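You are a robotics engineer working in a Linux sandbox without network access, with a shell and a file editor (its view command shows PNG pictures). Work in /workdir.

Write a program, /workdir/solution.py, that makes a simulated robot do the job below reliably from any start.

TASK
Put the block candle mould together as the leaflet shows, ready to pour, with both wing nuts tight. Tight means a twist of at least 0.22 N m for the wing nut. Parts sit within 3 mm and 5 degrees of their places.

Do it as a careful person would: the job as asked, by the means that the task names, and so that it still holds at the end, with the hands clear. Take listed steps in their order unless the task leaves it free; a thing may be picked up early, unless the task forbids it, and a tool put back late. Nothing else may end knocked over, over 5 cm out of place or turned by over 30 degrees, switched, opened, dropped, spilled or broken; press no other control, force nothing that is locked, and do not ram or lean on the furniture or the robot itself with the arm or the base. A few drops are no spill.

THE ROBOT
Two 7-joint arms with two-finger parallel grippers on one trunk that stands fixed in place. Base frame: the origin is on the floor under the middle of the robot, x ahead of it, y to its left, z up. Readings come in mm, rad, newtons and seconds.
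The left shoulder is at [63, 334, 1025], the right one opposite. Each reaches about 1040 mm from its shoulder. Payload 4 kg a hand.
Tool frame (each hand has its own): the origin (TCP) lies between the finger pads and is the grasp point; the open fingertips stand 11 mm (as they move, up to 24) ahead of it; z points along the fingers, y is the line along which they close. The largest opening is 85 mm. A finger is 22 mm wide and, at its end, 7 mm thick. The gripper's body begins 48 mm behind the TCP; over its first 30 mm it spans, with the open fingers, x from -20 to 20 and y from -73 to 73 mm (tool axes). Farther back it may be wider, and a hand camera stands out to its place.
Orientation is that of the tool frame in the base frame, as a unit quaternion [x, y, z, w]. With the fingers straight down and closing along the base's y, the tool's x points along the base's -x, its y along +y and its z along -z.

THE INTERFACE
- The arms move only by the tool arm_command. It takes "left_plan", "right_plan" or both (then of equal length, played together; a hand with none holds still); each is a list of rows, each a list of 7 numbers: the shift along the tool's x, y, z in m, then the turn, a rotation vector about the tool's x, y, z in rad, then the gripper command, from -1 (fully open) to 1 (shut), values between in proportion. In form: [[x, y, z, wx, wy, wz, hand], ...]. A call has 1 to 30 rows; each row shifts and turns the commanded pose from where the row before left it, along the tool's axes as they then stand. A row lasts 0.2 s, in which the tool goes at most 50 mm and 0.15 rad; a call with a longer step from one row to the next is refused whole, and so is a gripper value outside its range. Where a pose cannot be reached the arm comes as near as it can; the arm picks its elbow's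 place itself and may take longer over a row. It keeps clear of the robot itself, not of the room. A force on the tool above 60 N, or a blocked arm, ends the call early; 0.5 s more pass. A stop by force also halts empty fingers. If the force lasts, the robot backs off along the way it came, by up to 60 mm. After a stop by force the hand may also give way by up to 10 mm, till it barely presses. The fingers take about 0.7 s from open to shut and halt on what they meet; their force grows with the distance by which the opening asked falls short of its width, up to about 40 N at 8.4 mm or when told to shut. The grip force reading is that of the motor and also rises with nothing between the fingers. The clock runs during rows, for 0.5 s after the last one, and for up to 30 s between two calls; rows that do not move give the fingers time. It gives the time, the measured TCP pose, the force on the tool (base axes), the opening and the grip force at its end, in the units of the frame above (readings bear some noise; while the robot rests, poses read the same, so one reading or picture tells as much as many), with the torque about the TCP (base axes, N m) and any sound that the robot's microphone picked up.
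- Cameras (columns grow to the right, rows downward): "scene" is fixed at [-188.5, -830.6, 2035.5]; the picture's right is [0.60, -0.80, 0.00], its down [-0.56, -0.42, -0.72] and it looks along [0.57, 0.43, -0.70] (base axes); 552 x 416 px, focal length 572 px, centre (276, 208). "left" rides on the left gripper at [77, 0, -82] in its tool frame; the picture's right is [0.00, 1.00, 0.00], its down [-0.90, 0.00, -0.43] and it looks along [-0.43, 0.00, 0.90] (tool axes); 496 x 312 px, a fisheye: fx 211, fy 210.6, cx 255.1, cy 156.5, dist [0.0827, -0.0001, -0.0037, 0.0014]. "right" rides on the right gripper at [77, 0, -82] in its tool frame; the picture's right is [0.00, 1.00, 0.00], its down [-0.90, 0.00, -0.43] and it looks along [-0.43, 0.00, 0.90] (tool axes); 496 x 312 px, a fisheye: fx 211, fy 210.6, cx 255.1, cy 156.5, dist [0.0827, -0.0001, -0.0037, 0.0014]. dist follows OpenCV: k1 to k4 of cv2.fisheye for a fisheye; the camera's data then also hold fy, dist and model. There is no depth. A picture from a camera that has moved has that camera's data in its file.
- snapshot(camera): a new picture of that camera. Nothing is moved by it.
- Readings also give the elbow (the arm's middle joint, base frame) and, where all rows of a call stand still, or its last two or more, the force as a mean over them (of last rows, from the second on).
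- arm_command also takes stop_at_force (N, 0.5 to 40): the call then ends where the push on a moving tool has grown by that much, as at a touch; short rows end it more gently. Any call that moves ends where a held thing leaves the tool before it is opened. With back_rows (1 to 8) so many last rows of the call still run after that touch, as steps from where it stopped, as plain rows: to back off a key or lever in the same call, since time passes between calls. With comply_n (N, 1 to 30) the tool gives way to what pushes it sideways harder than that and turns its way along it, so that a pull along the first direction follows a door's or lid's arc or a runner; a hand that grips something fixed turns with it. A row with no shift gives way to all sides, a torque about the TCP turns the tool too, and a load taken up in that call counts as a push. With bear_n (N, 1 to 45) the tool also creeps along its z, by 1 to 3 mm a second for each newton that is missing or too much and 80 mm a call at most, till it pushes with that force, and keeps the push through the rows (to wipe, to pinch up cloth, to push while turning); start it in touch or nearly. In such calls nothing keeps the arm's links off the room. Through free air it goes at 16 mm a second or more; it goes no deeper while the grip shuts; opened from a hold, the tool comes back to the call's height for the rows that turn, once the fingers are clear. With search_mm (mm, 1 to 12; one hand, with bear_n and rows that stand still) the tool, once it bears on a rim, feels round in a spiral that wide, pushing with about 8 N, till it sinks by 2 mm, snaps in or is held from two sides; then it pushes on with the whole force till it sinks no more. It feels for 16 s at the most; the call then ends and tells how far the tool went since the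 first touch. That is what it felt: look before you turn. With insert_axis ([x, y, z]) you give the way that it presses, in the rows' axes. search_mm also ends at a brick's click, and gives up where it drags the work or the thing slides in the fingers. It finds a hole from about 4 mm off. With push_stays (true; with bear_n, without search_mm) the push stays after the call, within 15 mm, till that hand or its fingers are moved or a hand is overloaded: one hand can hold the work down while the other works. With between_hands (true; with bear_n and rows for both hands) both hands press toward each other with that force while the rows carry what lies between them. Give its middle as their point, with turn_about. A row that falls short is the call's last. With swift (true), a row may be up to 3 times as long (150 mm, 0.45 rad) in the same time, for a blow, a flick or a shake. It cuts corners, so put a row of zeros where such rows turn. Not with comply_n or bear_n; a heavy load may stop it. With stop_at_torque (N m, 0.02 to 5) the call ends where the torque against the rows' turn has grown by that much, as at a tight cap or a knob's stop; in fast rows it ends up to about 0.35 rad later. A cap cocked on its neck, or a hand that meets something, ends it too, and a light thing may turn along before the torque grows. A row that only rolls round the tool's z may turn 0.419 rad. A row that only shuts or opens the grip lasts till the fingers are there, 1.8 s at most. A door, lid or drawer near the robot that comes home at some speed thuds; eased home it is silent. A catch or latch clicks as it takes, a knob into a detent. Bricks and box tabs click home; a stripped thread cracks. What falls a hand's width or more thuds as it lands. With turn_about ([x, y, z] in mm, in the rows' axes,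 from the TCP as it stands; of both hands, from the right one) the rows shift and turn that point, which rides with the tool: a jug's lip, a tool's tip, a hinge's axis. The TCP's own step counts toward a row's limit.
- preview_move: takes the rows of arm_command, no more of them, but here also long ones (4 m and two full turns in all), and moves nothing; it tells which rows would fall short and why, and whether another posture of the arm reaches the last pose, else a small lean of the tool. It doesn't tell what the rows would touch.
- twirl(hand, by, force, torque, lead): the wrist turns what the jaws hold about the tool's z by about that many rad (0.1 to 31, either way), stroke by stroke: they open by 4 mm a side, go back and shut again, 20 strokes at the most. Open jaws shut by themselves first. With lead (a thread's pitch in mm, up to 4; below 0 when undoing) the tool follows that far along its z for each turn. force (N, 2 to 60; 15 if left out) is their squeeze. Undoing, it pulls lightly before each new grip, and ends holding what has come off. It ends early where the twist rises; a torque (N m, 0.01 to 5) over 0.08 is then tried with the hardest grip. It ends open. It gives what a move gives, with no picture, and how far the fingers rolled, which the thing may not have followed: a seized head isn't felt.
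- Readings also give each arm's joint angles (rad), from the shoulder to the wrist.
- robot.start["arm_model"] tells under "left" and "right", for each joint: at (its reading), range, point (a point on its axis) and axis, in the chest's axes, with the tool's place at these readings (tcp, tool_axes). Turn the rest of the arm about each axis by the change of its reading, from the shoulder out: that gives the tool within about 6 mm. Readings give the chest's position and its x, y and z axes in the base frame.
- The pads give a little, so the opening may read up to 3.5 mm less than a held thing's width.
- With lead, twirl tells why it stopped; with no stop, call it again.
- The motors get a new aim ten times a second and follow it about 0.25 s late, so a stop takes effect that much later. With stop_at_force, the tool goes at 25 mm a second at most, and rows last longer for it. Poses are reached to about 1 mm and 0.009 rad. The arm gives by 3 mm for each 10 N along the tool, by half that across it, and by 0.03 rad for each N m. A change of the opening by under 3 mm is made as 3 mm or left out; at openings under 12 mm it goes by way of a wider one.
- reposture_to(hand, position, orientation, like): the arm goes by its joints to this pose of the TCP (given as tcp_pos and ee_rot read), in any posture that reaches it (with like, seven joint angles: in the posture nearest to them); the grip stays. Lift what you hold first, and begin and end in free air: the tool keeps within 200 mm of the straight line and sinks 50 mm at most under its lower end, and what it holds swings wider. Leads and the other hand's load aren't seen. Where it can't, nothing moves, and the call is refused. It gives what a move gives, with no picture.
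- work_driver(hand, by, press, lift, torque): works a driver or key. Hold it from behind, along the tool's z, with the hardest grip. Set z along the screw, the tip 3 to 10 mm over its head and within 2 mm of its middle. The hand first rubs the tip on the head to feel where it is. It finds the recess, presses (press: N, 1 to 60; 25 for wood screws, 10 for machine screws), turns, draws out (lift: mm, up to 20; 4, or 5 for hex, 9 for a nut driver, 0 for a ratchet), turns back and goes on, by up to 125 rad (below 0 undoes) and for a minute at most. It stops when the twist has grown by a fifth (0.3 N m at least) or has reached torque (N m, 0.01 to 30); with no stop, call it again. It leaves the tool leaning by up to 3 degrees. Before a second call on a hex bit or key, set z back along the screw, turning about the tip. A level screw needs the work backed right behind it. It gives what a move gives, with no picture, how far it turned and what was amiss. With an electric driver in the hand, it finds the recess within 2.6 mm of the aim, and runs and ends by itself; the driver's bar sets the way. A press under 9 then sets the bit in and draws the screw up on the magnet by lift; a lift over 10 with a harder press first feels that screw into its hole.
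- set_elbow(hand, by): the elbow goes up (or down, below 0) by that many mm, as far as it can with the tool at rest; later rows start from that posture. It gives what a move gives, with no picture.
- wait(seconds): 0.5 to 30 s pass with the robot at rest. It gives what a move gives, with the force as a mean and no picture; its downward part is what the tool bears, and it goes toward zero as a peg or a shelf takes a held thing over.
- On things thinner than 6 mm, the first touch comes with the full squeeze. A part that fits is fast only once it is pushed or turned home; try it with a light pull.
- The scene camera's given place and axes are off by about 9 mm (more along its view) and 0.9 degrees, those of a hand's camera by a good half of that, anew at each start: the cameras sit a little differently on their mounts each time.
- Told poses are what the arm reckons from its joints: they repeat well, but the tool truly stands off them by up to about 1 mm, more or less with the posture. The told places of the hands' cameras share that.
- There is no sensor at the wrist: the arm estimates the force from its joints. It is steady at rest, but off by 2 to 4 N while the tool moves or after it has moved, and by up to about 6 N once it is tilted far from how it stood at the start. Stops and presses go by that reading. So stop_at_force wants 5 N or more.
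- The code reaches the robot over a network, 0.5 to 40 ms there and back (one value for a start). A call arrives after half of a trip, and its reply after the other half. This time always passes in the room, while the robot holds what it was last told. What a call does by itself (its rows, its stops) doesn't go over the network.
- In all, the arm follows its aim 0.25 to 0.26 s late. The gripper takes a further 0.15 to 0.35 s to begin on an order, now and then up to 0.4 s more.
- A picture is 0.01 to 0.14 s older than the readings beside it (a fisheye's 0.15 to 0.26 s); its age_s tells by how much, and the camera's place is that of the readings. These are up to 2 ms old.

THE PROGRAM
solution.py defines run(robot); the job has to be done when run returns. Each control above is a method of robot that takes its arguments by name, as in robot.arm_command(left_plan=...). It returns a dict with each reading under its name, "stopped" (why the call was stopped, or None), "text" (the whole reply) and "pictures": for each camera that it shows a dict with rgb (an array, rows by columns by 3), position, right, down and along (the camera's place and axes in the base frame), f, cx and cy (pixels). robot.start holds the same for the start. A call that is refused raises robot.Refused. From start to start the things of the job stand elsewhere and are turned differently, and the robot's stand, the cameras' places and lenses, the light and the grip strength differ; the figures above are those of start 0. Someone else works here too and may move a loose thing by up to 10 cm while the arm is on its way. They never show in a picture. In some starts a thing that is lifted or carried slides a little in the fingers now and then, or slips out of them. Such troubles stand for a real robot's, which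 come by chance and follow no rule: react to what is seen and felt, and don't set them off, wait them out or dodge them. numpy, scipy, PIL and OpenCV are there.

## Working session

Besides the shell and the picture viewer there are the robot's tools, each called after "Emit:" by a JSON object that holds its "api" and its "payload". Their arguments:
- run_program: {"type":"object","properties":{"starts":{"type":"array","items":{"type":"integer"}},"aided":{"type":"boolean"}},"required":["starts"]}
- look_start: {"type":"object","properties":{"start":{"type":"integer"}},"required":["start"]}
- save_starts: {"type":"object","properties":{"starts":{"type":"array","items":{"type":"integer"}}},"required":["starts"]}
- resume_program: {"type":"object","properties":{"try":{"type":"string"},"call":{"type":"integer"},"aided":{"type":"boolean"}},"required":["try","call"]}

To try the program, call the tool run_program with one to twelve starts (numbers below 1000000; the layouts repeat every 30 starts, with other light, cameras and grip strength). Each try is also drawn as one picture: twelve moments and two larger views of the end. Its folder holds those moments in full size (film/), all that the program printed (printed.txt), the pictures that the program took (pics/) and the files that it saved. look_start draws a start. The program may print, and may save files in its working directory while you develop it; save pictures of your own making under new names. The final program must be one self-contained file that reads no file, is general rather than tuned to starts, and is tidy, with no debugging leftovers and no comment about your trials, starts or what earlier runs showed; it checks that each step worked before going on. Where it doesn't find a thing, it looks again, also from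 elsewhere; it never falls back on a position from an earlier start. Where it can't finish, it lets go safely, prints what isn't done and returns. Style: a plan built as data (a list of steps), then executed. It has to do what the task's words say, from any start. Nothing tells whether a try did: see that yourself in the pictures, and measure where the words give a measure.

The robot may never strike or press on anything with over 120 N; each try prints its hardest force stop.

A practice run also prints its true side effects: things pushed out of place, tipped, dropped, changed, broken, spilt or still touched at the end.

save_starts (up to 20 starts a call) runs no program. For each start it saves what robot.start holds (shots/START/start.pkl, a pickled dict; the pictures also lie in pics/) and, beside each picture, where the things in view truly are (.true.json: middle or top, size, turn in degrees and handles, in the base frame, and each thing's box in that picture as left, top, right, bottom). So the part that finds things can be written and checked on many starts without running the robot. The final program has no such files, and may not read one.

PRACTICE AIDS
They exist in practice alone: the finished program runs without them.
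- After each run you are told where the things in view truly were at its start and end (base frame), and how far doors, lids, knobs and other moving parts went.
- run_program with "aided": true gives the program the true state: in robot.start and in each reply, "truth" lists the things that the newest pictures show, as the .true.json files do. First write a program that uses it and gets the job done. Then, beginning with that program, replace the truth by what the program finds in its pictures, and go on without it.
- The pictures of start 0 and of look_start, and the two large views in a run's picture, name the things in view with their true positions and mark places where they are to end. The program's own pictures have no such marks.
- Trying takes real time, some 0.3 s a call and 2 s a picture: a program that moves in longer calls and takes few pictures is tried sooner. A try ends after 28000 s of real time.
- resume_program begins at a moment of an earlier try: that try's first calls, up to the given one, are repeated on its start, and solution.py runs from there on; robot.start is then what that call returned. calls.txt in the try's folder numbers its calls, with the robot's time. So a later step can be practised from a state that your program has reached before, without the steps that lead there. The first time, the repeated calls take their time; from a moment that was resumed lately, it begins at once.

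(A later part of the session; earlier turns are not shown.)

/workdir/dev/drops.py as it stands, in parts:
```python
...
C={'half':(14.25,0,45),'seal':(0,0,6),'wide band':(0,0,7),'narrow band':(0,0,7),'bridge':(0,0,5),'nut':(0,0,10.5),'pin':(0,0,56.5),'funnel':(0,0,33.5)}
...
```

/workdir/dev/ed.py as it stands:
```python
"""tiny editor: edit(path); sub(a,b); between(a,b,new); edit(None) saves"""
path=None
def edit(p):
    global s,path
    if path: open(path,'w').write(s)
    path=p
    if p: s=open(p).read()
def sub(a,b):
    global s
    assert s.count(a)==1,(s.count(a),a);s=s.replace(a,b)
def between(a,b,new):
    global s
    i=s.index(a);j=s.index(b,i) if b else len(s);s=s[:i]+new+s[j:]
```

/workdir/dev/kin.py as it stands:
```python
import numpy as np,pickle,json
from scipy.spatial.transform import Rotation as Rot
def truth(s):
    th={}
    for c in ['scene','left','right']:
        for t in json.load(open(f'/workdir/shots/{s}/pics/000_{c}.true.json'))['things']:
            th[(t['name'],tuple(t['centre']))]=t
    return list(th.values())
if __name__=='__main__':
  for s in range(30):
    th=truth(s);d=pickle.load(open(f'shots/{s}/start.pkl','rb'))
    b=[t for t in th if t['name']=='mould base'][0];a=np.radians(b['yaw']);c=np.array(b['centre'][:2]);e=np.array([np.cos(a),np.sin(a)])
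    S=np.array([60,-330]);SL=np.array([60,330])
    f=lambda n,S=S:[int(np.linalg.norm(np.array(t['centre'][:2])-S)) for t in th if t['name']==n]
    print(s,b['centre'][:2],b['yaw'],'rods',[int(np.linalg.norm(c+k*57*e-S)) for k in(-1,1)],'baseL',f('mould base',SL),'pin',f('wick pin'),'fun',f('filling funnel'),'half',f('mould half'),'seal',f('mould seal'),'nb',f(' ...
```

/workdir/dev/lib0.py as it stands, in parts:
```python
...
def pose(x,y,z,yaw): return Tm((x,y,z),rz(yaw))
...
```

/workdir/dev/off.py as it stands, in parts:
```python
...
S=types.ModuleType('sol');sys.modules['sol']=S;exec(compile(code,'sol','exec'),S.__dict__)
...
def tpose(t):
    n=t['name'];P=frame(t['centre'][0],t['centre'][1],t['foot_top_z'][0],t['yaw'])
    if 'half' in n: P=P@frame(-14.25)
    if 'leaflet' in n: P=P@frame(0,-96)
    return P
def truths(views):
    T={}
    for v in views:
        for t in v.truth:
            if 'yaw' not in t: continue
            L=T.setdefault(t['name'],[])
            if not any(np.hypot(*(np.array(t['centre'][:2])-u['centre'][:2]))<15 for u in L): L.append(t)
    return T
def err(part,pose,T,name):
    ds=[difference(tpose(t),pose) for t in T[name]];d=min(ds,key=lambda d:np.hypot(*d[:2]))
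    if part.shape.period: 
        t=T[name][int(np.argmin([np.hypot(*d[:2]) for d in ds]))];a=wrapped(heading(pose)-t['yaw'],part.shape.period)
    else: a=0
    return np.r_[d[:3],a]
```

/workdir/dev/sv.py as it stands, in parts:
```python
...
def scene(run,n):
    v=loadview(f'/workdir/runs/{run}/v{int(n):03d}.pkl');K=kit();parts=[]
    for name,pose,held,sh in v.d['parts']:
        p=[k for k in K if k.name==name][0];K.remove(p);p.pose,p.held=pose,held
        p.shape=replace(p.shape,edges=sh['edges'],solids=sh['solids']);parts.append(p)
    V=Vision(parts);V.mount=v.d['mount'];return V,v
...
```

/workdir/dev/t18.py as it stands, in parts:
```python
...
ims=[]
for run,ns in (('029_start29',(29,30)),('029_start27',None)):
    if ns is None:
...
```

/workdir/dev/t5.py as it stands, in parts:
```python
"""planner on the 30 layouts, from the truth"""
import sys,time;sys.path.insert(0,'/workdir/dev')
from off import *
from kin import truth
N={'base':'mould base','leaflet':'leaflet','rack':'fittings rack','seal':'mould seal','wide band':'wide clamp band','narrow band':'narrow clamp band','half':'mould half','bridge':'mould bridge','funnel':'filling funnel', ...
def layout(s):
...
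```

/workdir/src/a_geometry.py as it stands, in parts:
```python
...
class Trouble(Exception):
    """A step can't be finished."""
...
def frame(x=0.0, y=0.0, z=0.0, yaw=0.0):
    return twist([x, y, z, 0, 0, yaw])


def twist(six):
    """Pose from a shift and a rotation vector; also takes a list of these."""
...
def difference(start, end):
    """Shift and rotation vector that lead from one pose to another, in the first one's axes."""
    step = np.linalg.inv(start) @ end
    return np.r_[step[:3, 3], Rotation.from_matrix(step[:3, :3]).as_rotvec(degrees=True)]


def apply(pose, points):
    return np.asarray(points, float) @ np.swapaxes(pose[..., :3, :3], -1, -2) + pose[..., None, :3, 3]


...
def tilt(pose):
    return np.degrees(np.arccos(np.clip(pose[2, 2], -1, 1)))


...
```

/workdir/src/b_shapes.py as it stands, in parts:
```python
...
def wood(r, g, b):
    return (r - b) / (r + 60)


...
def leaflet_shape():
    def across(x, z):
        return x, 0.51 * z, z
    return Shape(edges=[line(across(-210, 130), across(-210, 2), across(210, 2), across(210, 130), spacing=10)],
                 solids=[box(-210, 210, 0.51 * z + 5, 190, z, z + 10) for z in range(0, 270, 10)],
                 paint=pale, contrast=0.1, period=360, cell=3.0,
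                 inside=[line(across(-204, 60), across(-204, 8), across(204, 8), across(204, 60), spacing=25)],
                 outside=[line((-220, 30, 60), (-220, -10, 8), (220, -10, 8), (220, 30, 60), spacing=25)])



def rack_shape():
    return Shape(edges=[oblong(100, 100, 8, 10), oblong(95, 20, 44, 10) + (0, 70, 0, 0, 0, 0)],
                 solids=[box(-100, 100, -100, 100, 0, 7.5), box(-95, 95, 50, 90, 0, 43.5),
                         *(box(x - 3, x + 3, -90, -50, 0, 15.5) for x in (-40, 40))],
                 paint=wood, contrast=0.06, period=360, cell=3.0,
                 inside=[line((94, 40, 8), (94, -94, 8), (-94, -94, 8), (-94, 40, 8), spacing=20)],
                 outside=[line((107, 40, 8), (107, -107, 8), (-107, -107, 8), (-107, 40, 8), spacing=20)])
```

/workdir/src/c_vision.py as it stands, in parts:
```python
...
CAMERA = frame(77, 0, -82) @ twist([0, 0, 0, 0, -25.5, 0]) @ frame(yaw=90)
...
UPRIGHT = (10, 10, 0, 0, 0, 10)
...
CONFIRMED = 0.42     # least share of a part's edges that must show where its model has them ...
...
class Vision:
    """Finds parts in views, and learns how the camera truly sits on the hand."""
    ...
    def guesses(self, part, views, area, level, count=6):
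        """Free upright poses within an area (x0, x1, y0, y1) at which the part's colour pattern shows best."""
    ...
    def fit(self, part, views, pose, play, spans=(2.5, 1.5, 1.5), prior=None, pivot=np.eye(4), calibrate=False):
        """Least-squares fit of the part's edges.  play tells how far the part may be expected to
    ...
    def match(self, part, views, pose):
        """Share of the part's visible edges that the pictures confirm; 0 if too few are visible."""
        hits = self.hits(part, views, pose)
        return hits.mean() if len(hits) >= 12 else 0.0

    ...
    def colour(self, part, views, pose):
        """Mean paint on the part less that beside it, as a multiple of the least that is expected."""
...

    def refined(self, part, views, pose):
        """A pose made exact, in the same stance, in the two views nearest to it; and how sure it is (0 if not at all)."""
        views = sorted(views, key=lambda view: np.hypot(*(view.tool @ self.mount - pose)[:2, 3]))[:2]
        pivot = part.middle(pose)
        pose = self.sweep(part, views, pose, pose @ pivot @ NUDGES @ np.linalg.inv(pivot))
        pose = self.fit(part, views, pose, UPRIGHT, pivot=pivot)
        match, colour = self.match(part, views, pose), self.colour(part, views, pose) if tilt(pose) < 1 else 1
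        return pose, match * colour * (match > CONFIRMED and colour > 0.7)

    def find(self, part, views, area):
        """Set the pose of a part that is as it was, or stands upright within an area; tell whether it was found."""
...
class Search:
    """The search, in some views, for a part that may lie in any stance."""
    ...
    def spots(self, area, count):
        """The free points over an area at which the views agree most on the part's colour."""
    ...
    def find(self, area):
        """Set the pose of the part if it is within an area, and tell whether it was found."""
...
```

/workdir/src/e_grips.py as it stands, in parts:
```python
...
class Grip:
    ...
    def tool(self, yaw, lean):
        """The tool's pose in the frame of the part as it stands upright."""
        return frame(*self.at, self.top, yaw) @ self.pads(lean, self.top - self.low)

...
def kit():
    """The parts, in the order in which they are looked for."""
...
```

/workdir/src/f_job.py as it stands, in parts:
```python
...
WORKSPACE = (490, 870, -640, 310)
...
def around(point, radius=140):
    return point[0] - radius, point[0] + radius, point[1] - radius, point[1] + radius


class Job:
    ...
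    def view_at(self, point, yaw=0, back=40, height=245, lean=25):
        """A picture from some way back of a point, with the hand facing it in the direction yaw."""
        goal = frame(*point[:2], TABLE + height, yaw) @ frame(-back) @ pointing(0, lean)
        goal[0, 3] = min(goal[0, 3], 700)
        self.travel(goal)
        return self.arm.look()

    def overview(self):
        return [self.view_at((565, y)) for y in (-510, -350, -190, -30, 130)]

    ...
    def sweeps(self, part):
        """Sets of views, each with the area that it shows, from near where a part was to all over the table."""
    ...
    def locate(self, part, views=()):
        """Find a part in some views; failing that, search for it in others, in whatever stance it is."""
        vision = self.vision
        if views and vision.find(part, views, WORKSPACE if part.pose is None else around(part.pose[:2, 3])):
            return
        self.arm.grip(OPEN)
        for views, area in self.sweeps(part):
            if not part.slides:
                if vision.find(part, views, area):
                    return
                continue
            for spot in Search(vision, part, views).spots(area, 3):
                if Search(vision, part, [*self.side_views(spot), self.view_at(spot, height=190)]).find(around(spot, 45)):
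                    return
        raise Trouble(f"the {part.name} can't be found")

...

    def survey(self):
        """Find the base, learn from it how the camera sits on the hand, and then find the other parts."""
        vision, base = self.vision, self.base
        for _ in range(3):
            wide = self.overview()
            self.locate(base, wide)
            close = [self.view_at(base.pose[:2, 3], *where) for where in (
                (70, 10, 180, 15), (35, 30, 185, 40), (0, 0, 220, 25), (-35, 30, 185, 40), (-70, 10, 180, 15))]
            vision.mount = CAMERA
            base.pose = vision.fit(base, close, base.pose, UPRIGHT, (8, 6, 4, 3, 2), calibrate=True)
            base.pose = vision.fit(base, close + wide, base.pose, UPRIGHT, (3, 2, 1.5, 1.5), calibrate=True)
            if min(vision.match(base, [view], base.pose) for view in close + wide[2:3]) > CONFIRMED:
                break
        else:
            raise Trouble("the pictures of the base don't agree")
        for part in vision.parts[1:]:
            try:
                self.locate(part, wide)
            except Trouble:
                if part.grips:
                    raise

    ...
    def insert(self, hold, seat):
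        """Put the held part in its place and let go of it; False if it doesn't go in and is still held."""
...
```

View /workdir/view/a.png

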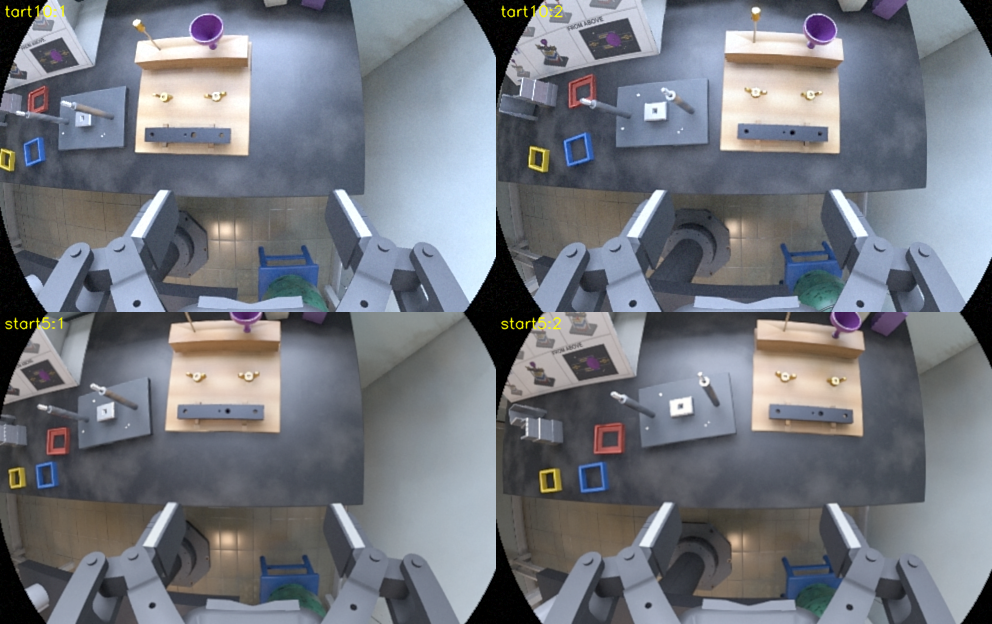

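```bash
cd /workdir && cat > /tmp/x.py <<'E'
import sys,time,re;sys.path.insert(0,'/workdir/dev')
from sv import *
from t5 import N
runs=sorted(r.split('/')[-1] for r in glob.glob('runs/02[4569]_*'))
def w2(r,g,b): return np.sqrt(r/255)
def w3(r,g,b): return (r-0.5*b)/255
for run in runs[int(sys.argv[1])::2]:
    V0,_=scene(run,25 if run=='029_start29' else 13);sv=[scene(run,k)[1] for k in range(1,6)]
    T=truths(sv);out=[]
    for paint,c in ((wood,.06),(w2,.1),(w3,.08)):
        K=kit();V=Vision(K);V.mount=V0.mount;K[0].pose=V0.parts[0].pose;V.find(K[1],sv,WORKSPACE);p=K[2];p.shape.paint=paint;p.shape.contrast=c
        ok=V.find(p,sv,WORKSPACE)
        if not ok: out.append('!!');continue
        e=err(p,p.pose,T,N[p.name]);near=sorted(sv,key=lambda view: np.hypot(*(view.tool @ V.mount - p.pose)[:2, 3]))[:2]
        out.append('%.1f/%.0f m%.2f c%.1f'%(np.hypot(*e[:2]),e[3],V.match(p,near,p.pose),V.colour(p,near,p.pose)))
    print(run,' | '.join(out),flush=True)
E
(python3 /tmp/x.py 0 > /tmp/a.txt 2>&1 & python3 /tmp/x.py 1 > /tmp/b.txt 2>&1; wait); cat /tmp/a.txt /tmp/b.txt
```

```text
024_start0 0.3/-0 m0.97 c3.6 | 0.3/-0 m0.97 c3.7 | 0.3/-0 m0.97 c5.3
024_start2 0.7/-0 m0.95 c4.2 | 0.7/-0 m0.95 c3.7 | 0.7/-0 m0.95 c4.6
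024_start4 2.3/0 m0.95 c3.6 | 2.3/0 m0.95 c3.7 | 2.3/0 m0.95 c5.2
025_start1 1.7/0 m0.96 c3.8 | 1.7/0 m0.96 c3.7 | 1.7/0 m0.96 c5.1
025_start14 0.6/-0 m0.96 c3.5 | 0.6/-0 m0.97 c3.7 | 0.6/-0 m0.96 c5.0
025_start2 0.7/-0 m0.93 c4.2 | 0.7/-0 m0.93 c3.7 | 0.7/-0 m0.93 c4.7
025_start5 1.8/0 m0.91 c3.3 | 1.8/0 m0.91 c3.0 | 1.8/0 m0.91 c4.4
025_start8 2.1/0 m0.94 c4.3 | 2.1/0 m0.94 c3.9 | 2.1/0 m0.94 c5.3
026_start11 0.3/0 m0.96 c2.9 | 0.3/0 m0.96 c3.7 | 0.3/0 m0.96 c5.1
026_start15 2.0/-0 m0.94 c4.2 | 2.0/-0 m0.94 c3.8 | 2.0/-0 m0.94 c5.5
026_start17 0.8/0 m0.94 c3.2 | 0.8/0 m0.95 c3.7 | 0.8/0 m0.95 c5.1
026_start20 1.5/-0 m0.97 c2.8 | 1.5/-0 m0.97 c3.8 | 1.5/-0 m0.97 c5.3
026_start23 0.9/-0 m0.96 c3.1 | 0.9/-0 m0.97 c3.7 | 0.9/-0 m0.97 c5.1
026_start25 0.7/-0 m0.95 c4.0 | 0.7/-0 m0.95 c3.7 | 0.7/-0 m0.95 c4.9
029_start13 0.8/-0 m0.96 c4.0 | 0.8/-0 m0.96 c3.9 | 0.8/-0 m0.96 c5.5
029_start22 0.2/0 m0.96 c3.4 | 0.2/0 m0.96 c3.8 | 0.2/0 m0.96 c5.0
029_start27 0.9/0 m0.97 c3.8 | 0.9/0 m0.97 c3.8 | 0.9/0 m0.97 c5.4
029_start29 2.0/-0 m0.92 c3.3 | 2.0/-0 m0.92 c3.5 | 2.0/-0 m0.92 c4.9
029_start8 2.3/0 m0.93 c4.4 | 2.3/0 m0.93 c3.9 | 2.3/0 m0.93 c5.3
024_start13 0.5/-0 m0.95 c4.0 | 0.5/-0 m0.95 c4.0 | 0.5/-0 m0.95 c5.6
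024_start22 0.2/0 m0.95 c3.5 | 0.2/0 m0.95 c3.8 | 0.2/0 m0.95 c5.1
024_start7 0.1/0 m0.95 c2.2 | 0.1/0 m0.95 c3.5 | 0.1/0 m0.95 c4.5
025_start10 31.5/0 m0.51 c1.0 | 0.9/0 m0.95 c3.8 | 0.9/0 m0.95 c5.1
025_start18 0.9/0 m0.97 c3.0 | 0.9/0 m0.97 c3.7 | 0.9/0 m0.97 c5.2
025_start3 0.4/-0 m0.96 c3.5 | 0.4/-0 m0.96 c3.6 | 0.4/-0 m0.96 c4.9
025_start6 0.2/-0 m0.95 c3.8 | 0.2/-0 m0.95 c3.8 | 0.2/-0 m0.95 c5.1
025_start9 1.0/0 m0.97 c2.9 | 1.0/0 m0.97 c3.8 | 1.0/0 m0.97 c5.2
026_start12 0.4/-0 m0.96 c3.3 | 0.4/-0 m0.96 c3.5 | 0.4/-0 m0.96 c4.7
026_start16 0.2/0 m0.94 c3.6 | 0.2/0 m0.95 c3.7 | 0.2/0 m0.94 c4.8
026_start19 1.1/0 m0.95 c3.5 | 1.1/0 m0.95 c3.5 | 1.1/0 m0.95 c5.0
026_start21 1.1/0 m0.94 c3.4 | 1.1/0 m0.94 c3.6 | 1.1/0 m0.94 c4.4
026_start24 3.0/-0 m0.96 c2.8 | 3.0/-0 m0.96 c3.7 | 3.0/-0 m0.96 c5.1
026_start26 0.7/0 m0.96 c2.9 | 0.7/0 m0.96 c3.6 | 0.7/0 m0.96 c5.1
029_start2 0.8/-0 m0.95 c4.2 | 0.8/-0 m0.95 c3.7 | 0.8/-0 m0.95 c4.6
029_start23 0.8/0 m0.96 c3.1 | 0.8/0 m0.96 c3.7 | 0.8/0 m0.96 c5.1
029_start28 0.7/0 m0.96 c4.1 | 0.7/0 m0.96 c3.7 | 0.7/0 m0.95 c5.0
029_start5 1.9/0 m0.90 c3.3 | 1.9/0 m0.90 c3.0 | 1.9/0 m0.90 c4.5
029_start9 1.4/0 m0.97 c2.9 | 1.4/0 m0.97 c3.7 | 1.4/0 m0.97 c5.1
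```

```bash
cd /workdir && cat > /tmp/x.py <<'E'
import sys,time,re;sys.path.insert(0,'/workdir/dev')
from sv import *
runs=sorted(r.split('/')[-1] for r in glob.glob('runs/02[4569]_*'));seen=set()
for run in runs:
    if run[4:] in seen: continue
    seen.add(run[4:])
    V0,v=scene(run,25 if run=='029_start29' else 13);p=v.d['pic']
    T=np.eye(4);T[:3,3]=p['position'];T[:3,:3]=np.array([p['right'],p['down'],p['along']]).T
    told=np.linalg.inv(v.tool)@T
    print(run,difference(CAMERA,told),difference(CAMERA,V0.mount),round(p['f'],1),round(p['cx'],1),round(p['cy'],1))
E
python3 /tmp/x.py
```

```text
024_start0 [-0.08 -0.7   0.43  0.06  0.02  0.04] [ 4.07 -0.92 -2.34 -0.97  0.24  0.18] 211.0 255.1 156.5
024_start13 [-0.72  0.16 -0.11  0.01  0.13  0.03] [-0.48 -2.92 -1.29 -0.57 -0.32  0.07] 211.0 255.1 156.5
024_start2 [-0.6   0.13 -0.33  0.13 -0.02 -0.04] [-4.37 -2.49 -8.39 -0.16 -0.2  -0.21] 211.0 255.1 156.5
024_start22 [-0.34 -0.78  0.24  0.08 -0.13 -0.07] [-3.74 -1.84  2.74 -0.23 -0.04  0.22] 211.0 255.1 156.5
024_start4 [ 0.8  -0.19  0.16 -0.05 -0.05  0.06] [ 5.89  0.06 -0.91 -0.32 -0.33 -0.18] 211.0 255.1 156.5
024_start7 [ 0.06  0.31 -0.18 -0.01  0.04  0.14] [-4.18 -3.18  7.02 -0.15  0.09  0.1 ] 211.0 255.1 156.5
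025_start1 [-0.28 -0.53  0.33  0.09  0.09  0.01] [  3.82  -0.97 -13.63   0.02   0.39  -0.82] 211.0 255.1 156.5
025_start10 [-0.55 -0.09  0.06  0.01  0.   -0.01] [1.55 3.06 1.53 0.12 0.47 0.23] 211.0 255.1 156.5
025_start14 [ 0.17 -0.17 -0.05  0.11  0.1   0.07] [ 0.39 -3.19 -5.75  0.08  0.21 -0.1 ] 211.0 255.1 156.5
025_start18 [ 0.15 -0.29 -0.12  0.08 -0.1  -0.1 ] [-1.92 -1.24 -5.26 -0.14  0.11  0.41] 211.0 255.1 156.5
025_start3 [-0.22 -0.68  0.53  0.03 -0.   -0.07] [  3.05  -3.59 -12.11  -0.3   -0.08   0.28] 211.0 255.1 156.5
025_start5 [ 0.59 -0.1  -0.2   0.15 -0.06 -0.06] [ 1.85  1.35 -6.88 -0.15 -0.33 -0.05] 211.0 255.1 156.5
025_start6 [-0.31 -0.89  0.33 -0.16  0.08 -0.06] [ 3.09 -5.32 13.18 -0.06 -0.15  0.41] 211.0 255.1 156.5
025_start8 [-0.26 -0.58  0.22  0.01  0.   -0.1 ] [ 3.96 -0.03 -4.53  0.34  0.28 -0.23] 211.0 255.1 156.5
025_start9 [ 0.31 -0.19 -0.03 -0.05 -0.01 -0.  ] [-0.95 -0.33 -5.79 -0.36  0.29 -0.27] 211.0 255.1 156.5
026_start11 [ 0.09 -0.39  0.03  0.02  0.04  0.05] [-1.72  2.5   0.86  0.21 -0.3   0.99] 211.0 255.1 156.5
026_start12 [ 0.49 -0.19  0.23  0.06  0.15  0.08] [ -4.43  -1.9  -10.34  -0.16  -0.12   0.56] 211.0 255.1 156.5
026_start15 [-0.55 -0.52  0.1   0.01  0.16 -0.13] [-3.75  3.54 -3.2  -0.36  0.04 -0.04] 211.0 255.1 156.5
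026_start16 [ 0.01  0.01  0.23  0.03  0.05 -0.09] [-2.79  1.76 -9.49 -0.74  0.22  0.41] 211.0 255.1 156.5
026_start17 [-0.23  0.07 -0.25 -0.04 -0.07 -0.14] [-3.13  3.38 -1.2  -0.31 -0.32  0.15] 211.0 255.1 156.5
026_start19 [0.23 0.48 0.04 0.06 0.05 0.09] [-9.27  0.64  2.87  0.   -0.41 -0.25] 211.0 255.1 156.5
026_start20 [-0.09  0.3   0.2   0.02  0.11  0.07] [-1.55  0.84  2.31 -0.57  0.29 -0.42] 211.0 255.1 156.5
026_start21 [ 0.15 -0.49  0.03  0.01 -0.05 -0.04] [ 2.9  -3.93 -5.02  0.15 -0.26  0.09] 211.0 255.1 156.5
026_start23 [ 0.59 -0.22  0.1   0.11  0.01  0.06] [-3.24 -1.7  -4.51  0.09 -0.05 -0.79] 211.0 255.1 156.5
026_start24 [-0.15 -0.01  0.27 -0.05 -0.05 -0.04] [-1.08 -3.56  4.16 -0.2  -0.17  0.04] 211.0 255.1 156.5
026_start25 [ 0.44  0.41 -0.48  0.06 -0.02  0.02] [ 0.7  -4.28 -3.66 -0.1   0.57  0.53] 211.0 255.1 156.5
026_start26 [-0.59 -0.    0.1   0.09 -0.03 -0.11] [ 0.29 -1.14 -3.02  0.2   0.51 -0.5 ] 211.0 255.1 156.5
029_start27 [-0.07  0.33 -0.4  -0.04  0.04  0.02] [-1.47 -1.6  -7.36 -0.68  0.03 -0.3 ] 211.0 255.1 156.5
029_start28 [-0.12 -0.95  0.12  0.05  0.04 -0.17] [-0.75  3.95 -0.72  0.36 -0.5  -0.01] 211.0 255.1 156.5
029_start29 [-0.58 -1.34  0.69  0.12 -0.03 -0.01] [ -5.16   5.61 -12.8   -0.04  -0.04  -0.31] 211.0 255.1 156.5
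```

```bash
cd /workdir && cat > /tmp/x.py <<'E'
import sys,time,re;sys.path.insert(0,'/workdir/dev')
from sv import *
for run in ('029_start29','029_start28'):
  for n in (1,2,3,8,9,20,25,26,27,28):
    V0,v=scene(run,n);p=v.d['pic']
    T=np.eye(4);T[:3,3]=p['position'];T[:3,:3]=np.array([p['right'],p['down'],p['along']]).T
    told=np.linalg.inv(v.tool)@T
    print(run,n,difference(CAMERA,told),p['position'],v.tool[:3,3])
print({k:v for k,v in p.items() if k!='rgb'})
E
python3 /tmp/x.py
```

```text
029_start29 1 [-0.88 -1.31  0.97 -0.05 -0.09 -0.11] [ 560.6 -510.  1250.6] [ 524.5 -510.5 1144.6]
029_start29 2 [-0.3  -1.25  0.83 -0.07 -0.16 -0.12] [ 562.4 -349.3 1251.3] [ 525.7 -349.6 1145.4]
029_start29 3 [-0.71 -1.11  1.09  0.05 -0.12 -0.06] [ 561.  -189.5 1250.8] [ 524.9 -189.9 1145. ]
029_start29 8 [-0.66 -1.    0.8   0.01 -0.12 -0.08] [ 562.  -189.9 1251.2] [ 526.  -189.9 1145.1]
029_start29 9 [-0.47 -1.13  0.79 -0.05 -0.12 -0.03] [ 561.6  -29.6 1250.4] [ 524.6  -30.  1144.6]
029_start29 20 [-0.21 -1.    0.59  0.01 -0.13  0.01] [ 679.3 -225.5 1225.1] [ 643.3 -225.9 1118.8]
029_start29 25 [-0.58 -1.34  0.69  0.12 -0.03 -0.01] [ 657.9 -146.2 1159.1] [ 636.1 -221.  1078.3]
029_start29 26 [-0.5  -1.68  0.45  0.1  -0.11 -0.03] [ 655.9 -145.3 1054.2] [ 634.4 -219.5  972.3]
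029_start29 27 [-0.59 -1.91  0.93  0.11 -0.11 -0.08] [ 560.4 -328.4 1183.5] [ 561.2 -327.8 1071.3]
029_start29 28 [-0.33 -1.13  0.32 -0.08 -0.05 -0.07] [ 560.1 -111.9 1183.1] [ 561.4 -114.4 1070.6]
029_start28 1 [-0.41 -0.91 -0.13  0.03  0.06 -0.14] [ 561.2 -509.9 1251.5] [ 525.5 -510.  1144.4]
029_start28 2 [-0.21 -0.4  -0.2   0.11  0.05 -0.14] [ 559.4 -350.  1252.4] [ 524.  -349.9 1145.3]
029_start28 3 [-0.24 -0.8  -0.1   0.05 -0.03 -0.06] [ 560.3 -190.3 1251.9] [ 524.5 -190.5 1144.9]
029_start28 8 [-0.21 -0.79 -0.17 -0.04 -0.02 -0.19] [ 657.9 -214.6 1227.2] [ 621.9 -214.5 1120.2]
029_start28 9 [-0.61 -0.91  0.13  0.03 -0.02  0.  ] [ 603.  -200.3 1196.8] [ 596.7 -196.5 1084.4]
029_start28 20 [ 0.09 -0.91 -0.01 -0.02  0.1  -0.05] [ 674.8  168.4 1140.8] [ 644.5  148.  1034.1]
029_start28 25 [ 0.43 -0.68  0.39  0.    0.01 -0.12] [ 544.  -318.4 1183.5] [ 545.6 -316.7 1071.2]
029_start28 26 [-0.69 -0.77 -0.31 -0.02 -0.06 -0.01] [ 544.4 -104.2 1183.8] [ 544.8 -106.5 1070.8]
029_start28 27 [ 0.17 -0.37  0.11  0.06  0.06 -0.03] [ 676.9   39.2 1177.3] [ 645.7   22.6 1070.5]
029_start28 28 [ 0.14 -0.71  0.06 -0.03  0.09 -0.06] [ 677.7   39.5 1140.2] [ 645.9   23.  1033.4]
{'position': array([ 677.7,   39.5, 1140.2]), 'right': array([ 0.48, -0.88, -0.01]), 'down': array([-0.88, -0.48,  0.01]), 'along': array([-0.01,  0.  , -1.  ]), 'f': 211.0, 'cx': 255.1, 'cy': 156.5, 'fy': 210.6, 'dist': array([ 0.08, -0.  , -0.  ,  0.  ]), 'model': 'fisheye', 'age_s': 0.189}
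```

```bash
cd /workdir && cat > /tmp/x.py <<'E'
import sys,time,re;sys.path.insert(0,'/workdir/dev')
from sv import *
from t5 import N
runs=sorted(r.split('/')[-1] for r in glob.glob('runs/02[4569]_*'));seen=set();R=[]
for run in runs:
    if run[4:] not in seen: seen.add(run[4:]);R.append(run)
for run in R[int(sys.argv[1])::2]:
    V0,_=scene(run,25 if run=='029_start29' else 13);sv=[scene(run,k)[1] for k in range(1,6)]
    T=truths(sv);out=[]
    for dz in (-20,-12,12,20):
        K=kit();V=Vision(K);V.mount=V0.mount@twist([5,-5,dz,.4,-.4,.3]);p=K[0]
        g=V.guesses(p,sv,WORKSPACE,0,3)
        e=[err(p,q,T,N[p.name]) for q in g]
        near=sorted(sv,key=lambda view: np.hypot(*(view.tool @ V.mount - g[0])[:2, 3]))[:1]
        q,m=V.refined(p,sv,g[0]);e2=err(p,q,T,N[p.name])
        out.append(' '.join('%.0f/%.0f'%(np.hypot(*x[:2]),x[3]) for x in e[:2])+' > %.0f/%.0f %d'%(np.hypot(*e2[:2]),e2[3],m>0))
    print(run,' | '.join(out),flush=True)
E
(python3 /tmp/x.py 0 > /tmp/a.txt 2>&1 & python3 /tmp/x.py 1 > /tmp/b.txt 2>&1; wait); cat /tmp/a.txt /tmp/b.txt
```

```text
024_start0 11/-0 414/6 > 9/0 0 | 12/-0 10/-2 > 9/0 1 | 8/2 397/4 > 8/0 1 | 390/6 493/42 > 396/7 0
024_start2 363/-25 253/-15 > 361/-29 0 | 259/-11 360/-25 > 259/-13 0 | 6/-2 322/4 > 6/2 1 | 321/8 12/46 > 323/11 0
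024_start4 13/-0 273/-17 > 10/-1 1 | 13/-0 279/-17 > 11/0 1 | 10/-0 333/27 > 9/-1 1 | 445/-52 283/-4 > 441/-54 0
025_start1 13/-1 325/-34 > 11/-4 1 | 11/-1 329/-30 > 11/-3 1 | 9/-1 381/-16 > 9/-0 1 | 325/38 378/55 > 326/44 0
025_start14 11/-0 267/-14 > 12/-5 1 | 11/-0 275/-12 > 11/-3 1 | 8/-0 332/29 > 8/-0 1 | 326/29 278/2 > 332/32 0
025_start3 371/-10 13/-1 > 371/-9 0 | 306/-10 311/5 > 307/-18 0 | 361/1 305/-8 > 362/3 0 | 303/-6 350/24 > 301/1 0
025_start6 11/-1 268/-8 > 10/-2 0 | 9/-1 271/-10 > 10/-0 1 | 6/-1 328/-2 > 7/-1 1 | 418/38 332/23 > 418/39 0
025_start9 13/-1 307/-6 > 14/-6 0 | 301/-6 11/-1 > 299/-9 0 | 360/11 8/-1 > 363/12 0 | 355/17 302/11 > 358/14 0
026_start12 11/-0 287/-4 > 11/-3 0 | 294/1 11/1 > 299/-0 0 | 295/3 436/69 > 294/1 0 | 346/13 283/-18 > 347/20 0
026_start16 12/1 298/87 > 9/0 1 | 12/1 294/7 > 9/-0 1 | 356/-87 3/1 > 359/90 0 | 352/-85 336/-15 > 355/-90 0
026_start19 12/1 273/10 > 13/-4 0 | 11/1 265/10 > 11/-2 1 | 6/1 168/-1 > 8/-0 1 | 11/12 169/-3 > 9/7 0
026_start21 163/-1 14/-1 > 164/-2 0 | 13/1 226/-1 > 11/-0 1 | 9/-1 206/-64 > 8/-0 1 | 287/38 201/-64 > 290/32 0
026_start24 12/1 274/16 > 10/-0 0 | 12/1 270/16 > 11/-2 1 | 324/14 5/-9 > 330/16 0 | 313/14 270/-5 > 313/17 0
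026_start26 12/-0 370/7 > 10/-2 0 | 225/-58 13/2 > 221/-55 0 | 197/25 9/-0 > 195/18 0 | 188/27 311/31 > 192/20 0
029_start28 12/-0 435/-87 > 13/-5 1 | 11/-0 281/-2 > 11/-2 1 | 8/-0 333/33 > 8/-1 1 | 190/60 311/11 > 189/66 0
024_start13 224/-75 17/-8 > 225/-75 0 | 12/-6 250/19 > 12/-1 1 | 7/-0 216/-40 > 6/-1 1 | 6/52 306/21 > 3/46 0
024_start22 12/1 365/63 > 9/0 0 | 12/1 295/9 > 9/0 1 | 349/14 4/-1 > 354/12 0 | 344/16 297/14 > 349/13 0
024_start7 399/-9 214/-68 > 400/-5 0 | 12/-1 205/-70 > 12/0 1 | 165/5 7/1 > 162/-0 0 | 162/5 311/-78 > 163/-1 0
025_start10 12/1 326/-1 > 12/-2 0 | 250/-2 12/1 > 251/-2 0 | 307/-18 8/1 > 308/-15 0 | 301/-14 9/1 > 304/-19 0
025_start18 372/-32 306/-32 > 372/-33 0 | 306/-32 230/60 > 309/-25 0 | 360/-17 305/-30 > 362/-10 0 | 303/-26 356/-13 > 302/-19 0
025_start5 281/-5 393/-14 > 283/-7 0 | 10/1 392/-14 > 10/-4 1 | 7/-1 215/11 > 7/-1 1 | 5/13 200/-7 > 5/4 1
025_start8 367/-72 10/-1 > 367/-82 0 | 10/-1 366/-72 > 8/-1 1 | 7/-1 358/-72 > 6/-1 1 | 354/-74 191/67 > 353/-69 0
026_start11 395/-7 243/-9 > 395/-2 0 | 252/-4 184/86 > 257/-4 0 | 307/4 254/2 > 313/-3 0 | 240/-25 297/4 > 240/-19 0
026_start15 13/-0 459/-68 > 13/-3 0 | 13/-0 454/-70 > 11/-0 1 | 299/17 311/19 > 298/13 0 | 294/17 159/77 > 292/19 0
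026_start17 12/-0 280/-2 > 12/-3 1 | 11/-0 283/4 > 11/-2 1 | 6/-2 334/9 > 8/-0 1 | 329/11 256/-10 > 334/19 0
026_start20 375/62 301/-26 > 374/66 0 | 306/-22 11/1 > 307/-24 0 | 364/-11 306/-20 > 365/-5 0 | 356/12 306/-14 > 359/6 0
026_start23 417/-8 12/0 > 419/-15 0 | 330/-2 12/0 > 326/7 0 | 9/0 330/0 > 8/-0 1 | 328/6 278/-25 > 325/2 0
026_start25 11/-1 386/-13 > 11/-2 0 | 11/-1 318/-13 > 11/-1 1 | 375/-1 323/56 > 377/4 0 | 376/56 311/52 > 374/53 0
029_start27 11/1 329/-9 > 9/-1 1 | 322/-7 11/1 > 326/-8 0 | 372/10 320/6 > 373/10 0 | 306/6 369/14 > 308/7 0
029_start29 14/0 220/-50 > 11/-0 0 | 12/0 217/-48 > 11/0 1 | 9/-15 185/42 > 9/-9 0 | 206/41 116/14 > 210/37 0
```

```bash
cd /workdir && PYTHONPATH=dev python3 - <<'E'
from ed import *
edit('src/b_shapes.py')
sub("return (r - b) / (r + 60)","return (r - b / 2) / 255")
sub("paint=wood, contrast=0.06","paint=wood, contrast=0.15")
sub("spacing=25)])\n\n\n\ndef rack","spacing=25)])\n\n\ndef rack")
edit('src/f_job.py')
sub("self.view_at((565, y)) for y in","self.view_at((600, y)) for y in")
between("    def survey(self):","        for part in vision.parts[1:]:",'''    def calibrate(self, wide):
        """Learn from close views of the base how the camera sits on the hand, and tell whether all views then agree."""
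        vision, base = self.vision, self.base
        close = [self.view_at(base.pose[:2, 3], *where) for where in (
            (70, 10, 180, 15), (35, 30, 185, 40), (0, 0, 220, 25), (-35, 30, 185, 40), (-70, 10, 180, 15))]
        base.pose = vision.fit(base, close, base.pose, UPRIGHT, (8, 6, 4, 3, 2), calibrate=True)
        base.pose = vision.fit(base, close + wide, base.pose, UPRIGHT, (3, 2, 1.5, 1.5), calibrate=True)
        return min(vision.match(base, views, base.pose) for views in [wide] + [[view] for view in close]) > CONFIRMED

    def survey(self):
        """Find the base, allowing for a camera that sits too far in or out, and then the other parts."""
        vision, base = self.vision, self.base
        for wide, area, depth in ((*sweep, depth) for sweep in self.sweeps(base) for depth in (0, -10, 10)):
            vision.mount, base.pose = CAMERA @ frame(z=depth), None
            if vision.find(base, wide, area) and self.calibrate(wide):
                break
        else:
            raise Trouble("the base can't be found")
''')
sub("""            if not part.slides:
                if vision.find(part, views, area):
                    return
                continue
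            for spot in Search(vision, part, views).spots(area, 3):
""","""            if (part.pose is None or not part.slides) and vision.find(part, views, area):
                return
            for spot in Search(vision, part, views).spots(area, 3) if part.slides else ():
""")
edit(None)
E
cat > /tmp/x.py <<'E'
import sys,time,re;sys.path.insert(0,'/workdir/dev')
from sv import *
from t5 import N
runs=sorted(r.split('/')[-1] for r in glob.glob('runs/02[59]_*'));seen=set();R=[]
for run in runs:
    if run[4:] not in seen: seen.add(run[4:]);R.append(run)
for run in R[int(sys.argv[1])::2]:
    k0=18 if run=='029_start29' else 6
    V0,_=scene(run,k0+7);sv=[scene(run,k)[1] for k in range(1,6)];close=[scene(run,k)[1] for k in range(k0,k0+5)]
    T=truths(sv);out=[]
    for dz in (-19,-14,-5,5,14,19):
        K=kit();V=Vision(K);M=V0.mount@twist([5*np.sign(dz),-5,dz,.4,-.4,.3]);p=K[0];S.CAMERA=M;o=''
        for depth in (0,-10,10):
            V.mount=M@frame(z=depth);p.pose=None
            if V.find(p,sv,WORKSPACE):
                e=err(p,p.pose,T,N[p.name])
                if np.hypot(*e[:2])>30: o+='F';continue
                p.pose=V.fit(p,close,p.pose,UPRIGHT,(8,6,4,3,2),calibrate=True);p.pose=V.fit(p,close+sv,p.pose,UPRIGHT,(3,2,1.5,1.5),calibrate=True)
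                m=min(V.match(p,vs,p.pose) for vs in [sv]+[[c] for c in close])
                o+='%.1f m%.2f '%(np.linalg.norm(difference(V0.mount,V.mount)[:3]),m)
                if m>CONFIRMED: break
            else: o+='-'
        out.append(o)
    print(run,' | '.join(out),flush=True)
E
(python3 /tmp/x.py 0 > /tmp/a.txt 2>&1 & python3 /tmp/x.py 1 > /tmp/b.txt 2>&1; wait); cat /tmp/a.txt /tmp/b.txt
```

```text
025_start1 --0.0 m0.71  | 0.0 m0.71  | 0.1 m0.71  | 0.0 m0.71  | 0.0 m0.71  | 0.0 m0.71 
025_start14 0.1 m0.71  | 2.3 m0.35 0.1 m0.71  | 0.1 m0.72  | 0.1 m0.71  | 0.1 m0.72  | -0.1 m0.71 
025_start2 --0.1 m0.65  | 0.2 m0.66  | 0.1 m0.65  | 0.1 m0.65  | 0.1 m0.65  | -0.1 m0.65 
025_start5 5.2 m0.22 -0.1 m0.56  | 3.0 m0.24 6.9 m0.22 0.1 m0.56  | 0.1 m0.55  | 0.1 m0.55  | 0.1 m0.55  | 0.1 m0.56 
025_start8 3.2 m0.40 -0.1 m0.64  | 3.8 m0.28 -0.1 m0.64  | 0.1 m0.64  | 0.1 m0.64  | 0.1 m0.64  | -0.1 m0.64 
029_start13 --7.6 m0.23  | 7.5 m0.24 -7.6 m0.24  | 7.7 m0.24 -0.0 m0.64  | 0.1 m0.65  | -0.1 m0.65  | -0.1 m0.64 
029_start23 --0.0 m0.74  | --0.0 m0.74  | 0.0 m0.74  | 0.0 m0.73  | 0.0 m0.74  | 0.0 m0.73 
029_start28 3.9 m0.27 -0.2 m0.67  | 4.7 m0.28 -0.1 m0.68  | 0.1 m0.67  | 0.1 m0.66  | 0.1 m0.67  | -0.1 m0.67 
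025_start10 6.8 m0.20 -4.7 m0.24  | 5.1 m0.21 6.6 m0.20 3.3 m0.36  | 3.2 m0.37 5.4 m0.21 0.1 m0.70  | 0.1 m0.70  | 0.1 m0.70  | -0.2 m0.70 
025_start18 3.8 m0.29 -0.2 m0.69  | 0.2 m0.70  | 0.2 m0.68  | 0.2 m0.69  | 0.2 m0.68  | -0.2 m0.69 
025_start3 0.3 m0.67  | 0.3 m0.68  | 0.3 m0.68  | 0.3 m0.69  | 0.3 m0.69  | -0.3 m0.68 
025_start6 --4.7 m0.14  | 4.9 m0.13 -0.3 m0.67  | 3.2 m0.28 4.7 m0.14 0.0 m0.66  | 0.0 m0.66  | 0.0 m0.66  | -0.1 m0.66 
025_start9 --3.7 m0.29  | 3.8 m0.29 -0.1 m0.70  | 0.2 m0.70  | 0.2 m0.70  | 0.2 m0.70  | 0.2 m0.70 
029_start22 --0.3 m0.70  | --0.0 m0.71  | 0.0 m0.72  | 0.1 m0.72  | -0.1 m0.70  | -0.0 m0.71 
029_start27 5.0 m0.30 -0.1 m0.70  | -1.1 m0.50  | 0.2 m0.70  | 0.1 m0.69  | 0.1 m0.69  | 0.1 m0.69 
029_start29 --0.1 m0.61  | 0.1 m0.61  | 0.1 m0.61  | 0.1 m0.63  | -0.1 m0.62  | ---
```

```bash
cd /workdir && cat > /tmp/x.py <<'E'
import sys,time,re;sys.path.insert(0,'/workdir/dev')
from sv import *
from t5 import N
runs=sorted(r.split('/')[-1] for r in glob.glob('runs/02[59]_*'));seen=set();R=[]
for run in runs:
    if run[4:] not in seen: seen.add(run[4:]);R.append(run)
rng=np.random.default_rng(int(sys.argv[1]))
for run in R[int(sys.argv[1])::2]:
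    k0=18 if run=='029_start29' else 6
    V0,_=scene(run,k0+7);sv=[scene(run,k)[1] for k in range(1,6)];close=[scene(run,k)[1] for k in range(k0,k0+5)]
    T=truths(sv);out=[]
    for dz in (-19,-13,-5,8,16):
        K=kit();V=Vision(K);a=rng.uniform(0,6.3);M=V0.mount@twist([8*np.cos(a),8*np.sin(a),dz,*rng.normal(0,.4,3)]);p=K[0];S.CAMERA=M;o=''
        for depth in (0,-10,10):
            V.mount=M@frame(z=depth);p.pose=None
            if V.find(p,sv,WORKSPACE): break
            o+='-'
        else: out.append('NONE');continue
        t0=time.time();m0=V.mount;p0=p.pose
        for sh in [(0,0,0),*product((-5,5),(-5,5),(-7,7))]:
            V.mount=m0@frame(*sh)
            q=V.fit(p,close[2:3],p0,UPRIGHT,(10,8,6,4)) if 0 else frame(*((sv[2].tool@V.mount-sv[2].tool@m0)[:2,3]))@p0
            q=V.fit(p,close,q,UPRIGHT,(8,6,4,3,2),calibrate=True)
            o+='%d'%(10*V.match(p,close,q))
        out.append(o)
    print(run,' | '.join(out),'%.1f'%(time.time()-t0),flush=True)
E
(python3 /tmp/x.py 0 > /tmp/a.txt 2>&1 & python3 /tmp/x.py 1 > /tmp/b.txt 2>&1; wait); cat /tmp/a.txt /tmp/b.txt
```

```text
025_start1 733777777 | 755773377 | 734337777 | 777775577 | 777774474 1.4
025_start14 777773377 | 543337777 | 733445577 | 777777443 | 755447777 2.6
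025_start2 --632553377 | 767566777 | 777775533 | 777774477 | -752117777 3.1
025_start5 777537777 | 777667777 | 774327776 | 777337777 | 777772533 4.2
025_start8 733347777 | 733773377 | 775773357 | 777777343 | 777776477 5.1
029_start13 --732773345 | 733337777 | 333333477 | 743774377 | -743772355 4.5
029_start23 --777772277 | --777775777 | 734337777 | 777337777 | 322227773 4.6
029_start28 777776766 | 744773377 | 744337777 | 743777777 | -777777743 1.3
025_start10 322233344 | 767337777 | 733447777 | 774337766 | 777635434 3.9
025_start18 433773377 | 777774747 | 777777544 | 733773377 | -765557777 2.1
025_start3 777773377 | 733447777 | 733773477 | 777774477 | 777775477 3.1
025_start6 --777773367 | 777337745 | 777773323 | 733337777 | -777775443 3.6
025_start9 777337777 | 777774477 | 777357777 | 777773233 | -744337777 3.4
029_start22 --733337777 | --775337777 | 777357744 | 733773277 | -743337777 3.9
029_start27 744776677 | 744337777 | 777337777 | 744775677 | 777775644 4.0
029_start29 --733337777 | 734774377 | 777765523 | -777773477 | -756777777 3.4
```

```bash
cd /workdir && PYTHONPATH=dev python3 - <<'E'
from ed import *
edit('src/f_job.py')
between("        base.pose = vision.fit(base, close, base.pose, UPRIGHT, (8, 6","    def survey",'''        return vision.calibrate(base, close, wide)

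''')
sub('''        vision, base = self.vision, self.base
        close = [self.view_at(base.pose[:2, 3], *where)''','''        close = [self.view_at(self.base.pose[:2, 3], *where)''')
sub("return vision.calibrate(base, close, wide)","return self.vision.calibrate(self.base, close, wide)")
sub('''"""Learn from close views of the base how the camera sits on the hand, and tell whether all views then agree."""''','''"""Look at the base from all round to learn how the camera sits on the hand; tell whether that worked."""''')
edit('src/c_vision.py')
sub('''    def refined(self, part''','''    def calibrate(self, part, close, wide):
        """Fit a part and the camera's mount together, from several starts; tell whether all the views then agree."""
        mount, options = self.mount, []
        for shift in [(0, 0, 0), *product((-5, 5), (-5, 5), (-7, 7))]:
            self.mount = mount @ frame(*shift)
            pose = frame(*(wide[0].tool @ (self.mount - mount))[:2, 3]) @ part.pose
            pose = self.fit(part, close, pose, UPRIGHT, (8, 6, 4, 3, 2), calibrate=True)
            options.append((self.match(part, close, pose), pose, self.mount))
        _, pose, self.mount = max(options, key=lambda option: option[0])
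        part.pose = self.fit(part, close + wide, pose, UPRIGHT, (3, 2, 1.5, 1.5), calibrate=True)
        return min(self.match(part, views, part.pose) for views in [wide, *zip(close)]) > CONFIRMED

    def refined(self, part''')
edit(None)
E
cat > dev/t22.py <<'E'
"""Search on the induced drops: t22.py names [up]"""
import sys,time;sys.path.insert(0,'/workdir/dev')
from drops import *
from t5 import N
K={p.name:p for p in kit()};ims=[]
for d in D:
    t=d['truth']
    if not t or t['centre'][2]<900 or d['name'].split()[0] not in sys.argv[1].split(',') or (t['tilt']<=3)!=('up' in sys.argv): continue
    V,v=scene(d['run'],d['n']);views=[v]+[scene(d['run'],d['n']+k)[1] for k in (1,2)]
    part=[p for p in V.parts if p.name==d['name'] and p.pose is None][-1]
    for p in V.parts: p.shape=K[p.name].shape
    V.parts.append(replace(K['rack'],pose=[tpose(u) for k in range(1,6) for u in scene(d['run'],k)[1].truth if u['name']=='fittings rack' and 'yaw' in u][0]))
    t0=time.time();ok=Search(V,part,views).find(around(t['centre'],45));o=''
    if ok:
        e=np.linalg.norm(apply(part.pose,[C[part.name]])[0]-t['centre']);a=min(abs(tilt(part.pose)-t['tilt']),abs(180-tilt(part.pose)-t['tilt']) if part.reversible else 999)
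        o='e%.1f/%.0f m%.2f %s'%(e,a,V.match(part,views,part.pose),'BAD' if e>3.5 or a>8 else '')
    print(d['run'][9:],d['n'],d['name'][:6],'t%d'%t['tilt'],'z%d'%t['centre'][2],ok,o,'%.0fs'%(time.time()-t0),flush=True)
E
(python3 dev/t22.py seal,wide,narrow,half > /tmp/a.txt 2>&1 & python3 dev/t22.py bridge,nut,pin,funnel > /tmp/b.txt 2>&1; wait); paste /tmp/a.txt /tmp/b.txt | column -t -s$'\t'
```

```text
bash: column: command not found
```

```bash
cat /tmp/a.txt /tmp/b.txt
```

```text
11 13 seal t12 z914 True e3.9/1 m0.84 BAD 3s
11 18 half t94 z913 True e2.4/0 m0.76  3s
12 18 half t94 z913 True e3.0/8 m0.65  3s
12 24 wide b t20 z919 True e2.5/0 m0.72  3s
12 30 narrow t180 z907 True e3.5/6 m0.80 BAD 3s
16 18 half t94 z913 True e2.2/1 m0.89  3s
16 23 half t94 z913 True e8.1/11 m0.70 BAD 3s
16 45 narrow t158 z920 True e2.6/1 m0.89  3s
17 18 half t94 z922 True e2.4/0 m0.77  3s
19 13 seal t180 z906 True e2.6/11 m0.92 BAD 3s
19 18 half t94 z913 True e8.2/1 m0.72 BAD 3s
19 23 half t94 z913 True e3.4/1 m0.83  3s
20 13 seal t21 z919 True e2.4/1 m0.91  3s
20 18 half t81 z924 True e2.7/3 m0.90  3s
21 18 half t94 z922 False  2s
21 23 half t94 z913 True e3.1/2 m0.84  3s
23 18 half t94 z913 True e10.6/22 m0.52 BAD 3s
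23 23 half t94 z913 True e4.2/3 m0.83 BAD 2s
23 28 wide b t14 z913 True e2.6/1 m0.72  3s
24 23 half t94 z913 True e4.3/2 m0.91 BAD 3s
25 16 half t94 z913 True e6.8/2 m0.63 BAD 3s
26 13 seal t153 z920 True e1.7/0 m0.94  3s
26 24 half t94 z913 False  3s
11 51 pin t24 z960 False  2s
11 57 funnel t71 z958 True e7.0/5 m0.52 BAD 2s
12 55 funnel t71 z957 True e4.5/0 m0.63 BAD 2s
15 43 nut t115 z914 True e1.8/16 m0.67 BAD 2s
15 48 nut t90 z915 True e2.2/2 m0.79  2s
15 53 pin t88 z904 True e2.6/2 m0.87  2s
15 58 funnel t71 z958 True e6.4/1 m0.65 BAD 2s
16 55 nut t115 z914 True e2.7/19 m0.64 BAD 2s
17 54 pin t83 z945 True e1.3/1 m0.89  2s
19 50 nut t89 z919 True e6.0/21 m0.67 BAD 2s
20 38 bridge t8 z917 True e1.1/1 m0.90  2s
21 64 pin t88 z904 True e1.8/2 m0.91  2s
24 36 bridge t22 z917 True e22.3/63 m0.67 BAD 2s
24 41 nut t115 z914 True e3.8/16 m0.58 BAD 2s
24 51 pin t88 z920 True e1.7/2 m0.84  2s
24 56 funnel t71 z958 True e5.1/1 m0.59 BAD 2s
26 49 nut t115 z906 True e2.9/20 m0.70 BAD 2s
26 54 pin t113 z927 True e1.8/2 m0.90  2s
26 59 funnel t63 z918 True e5.1/0 m0.66 BAD 2s
```

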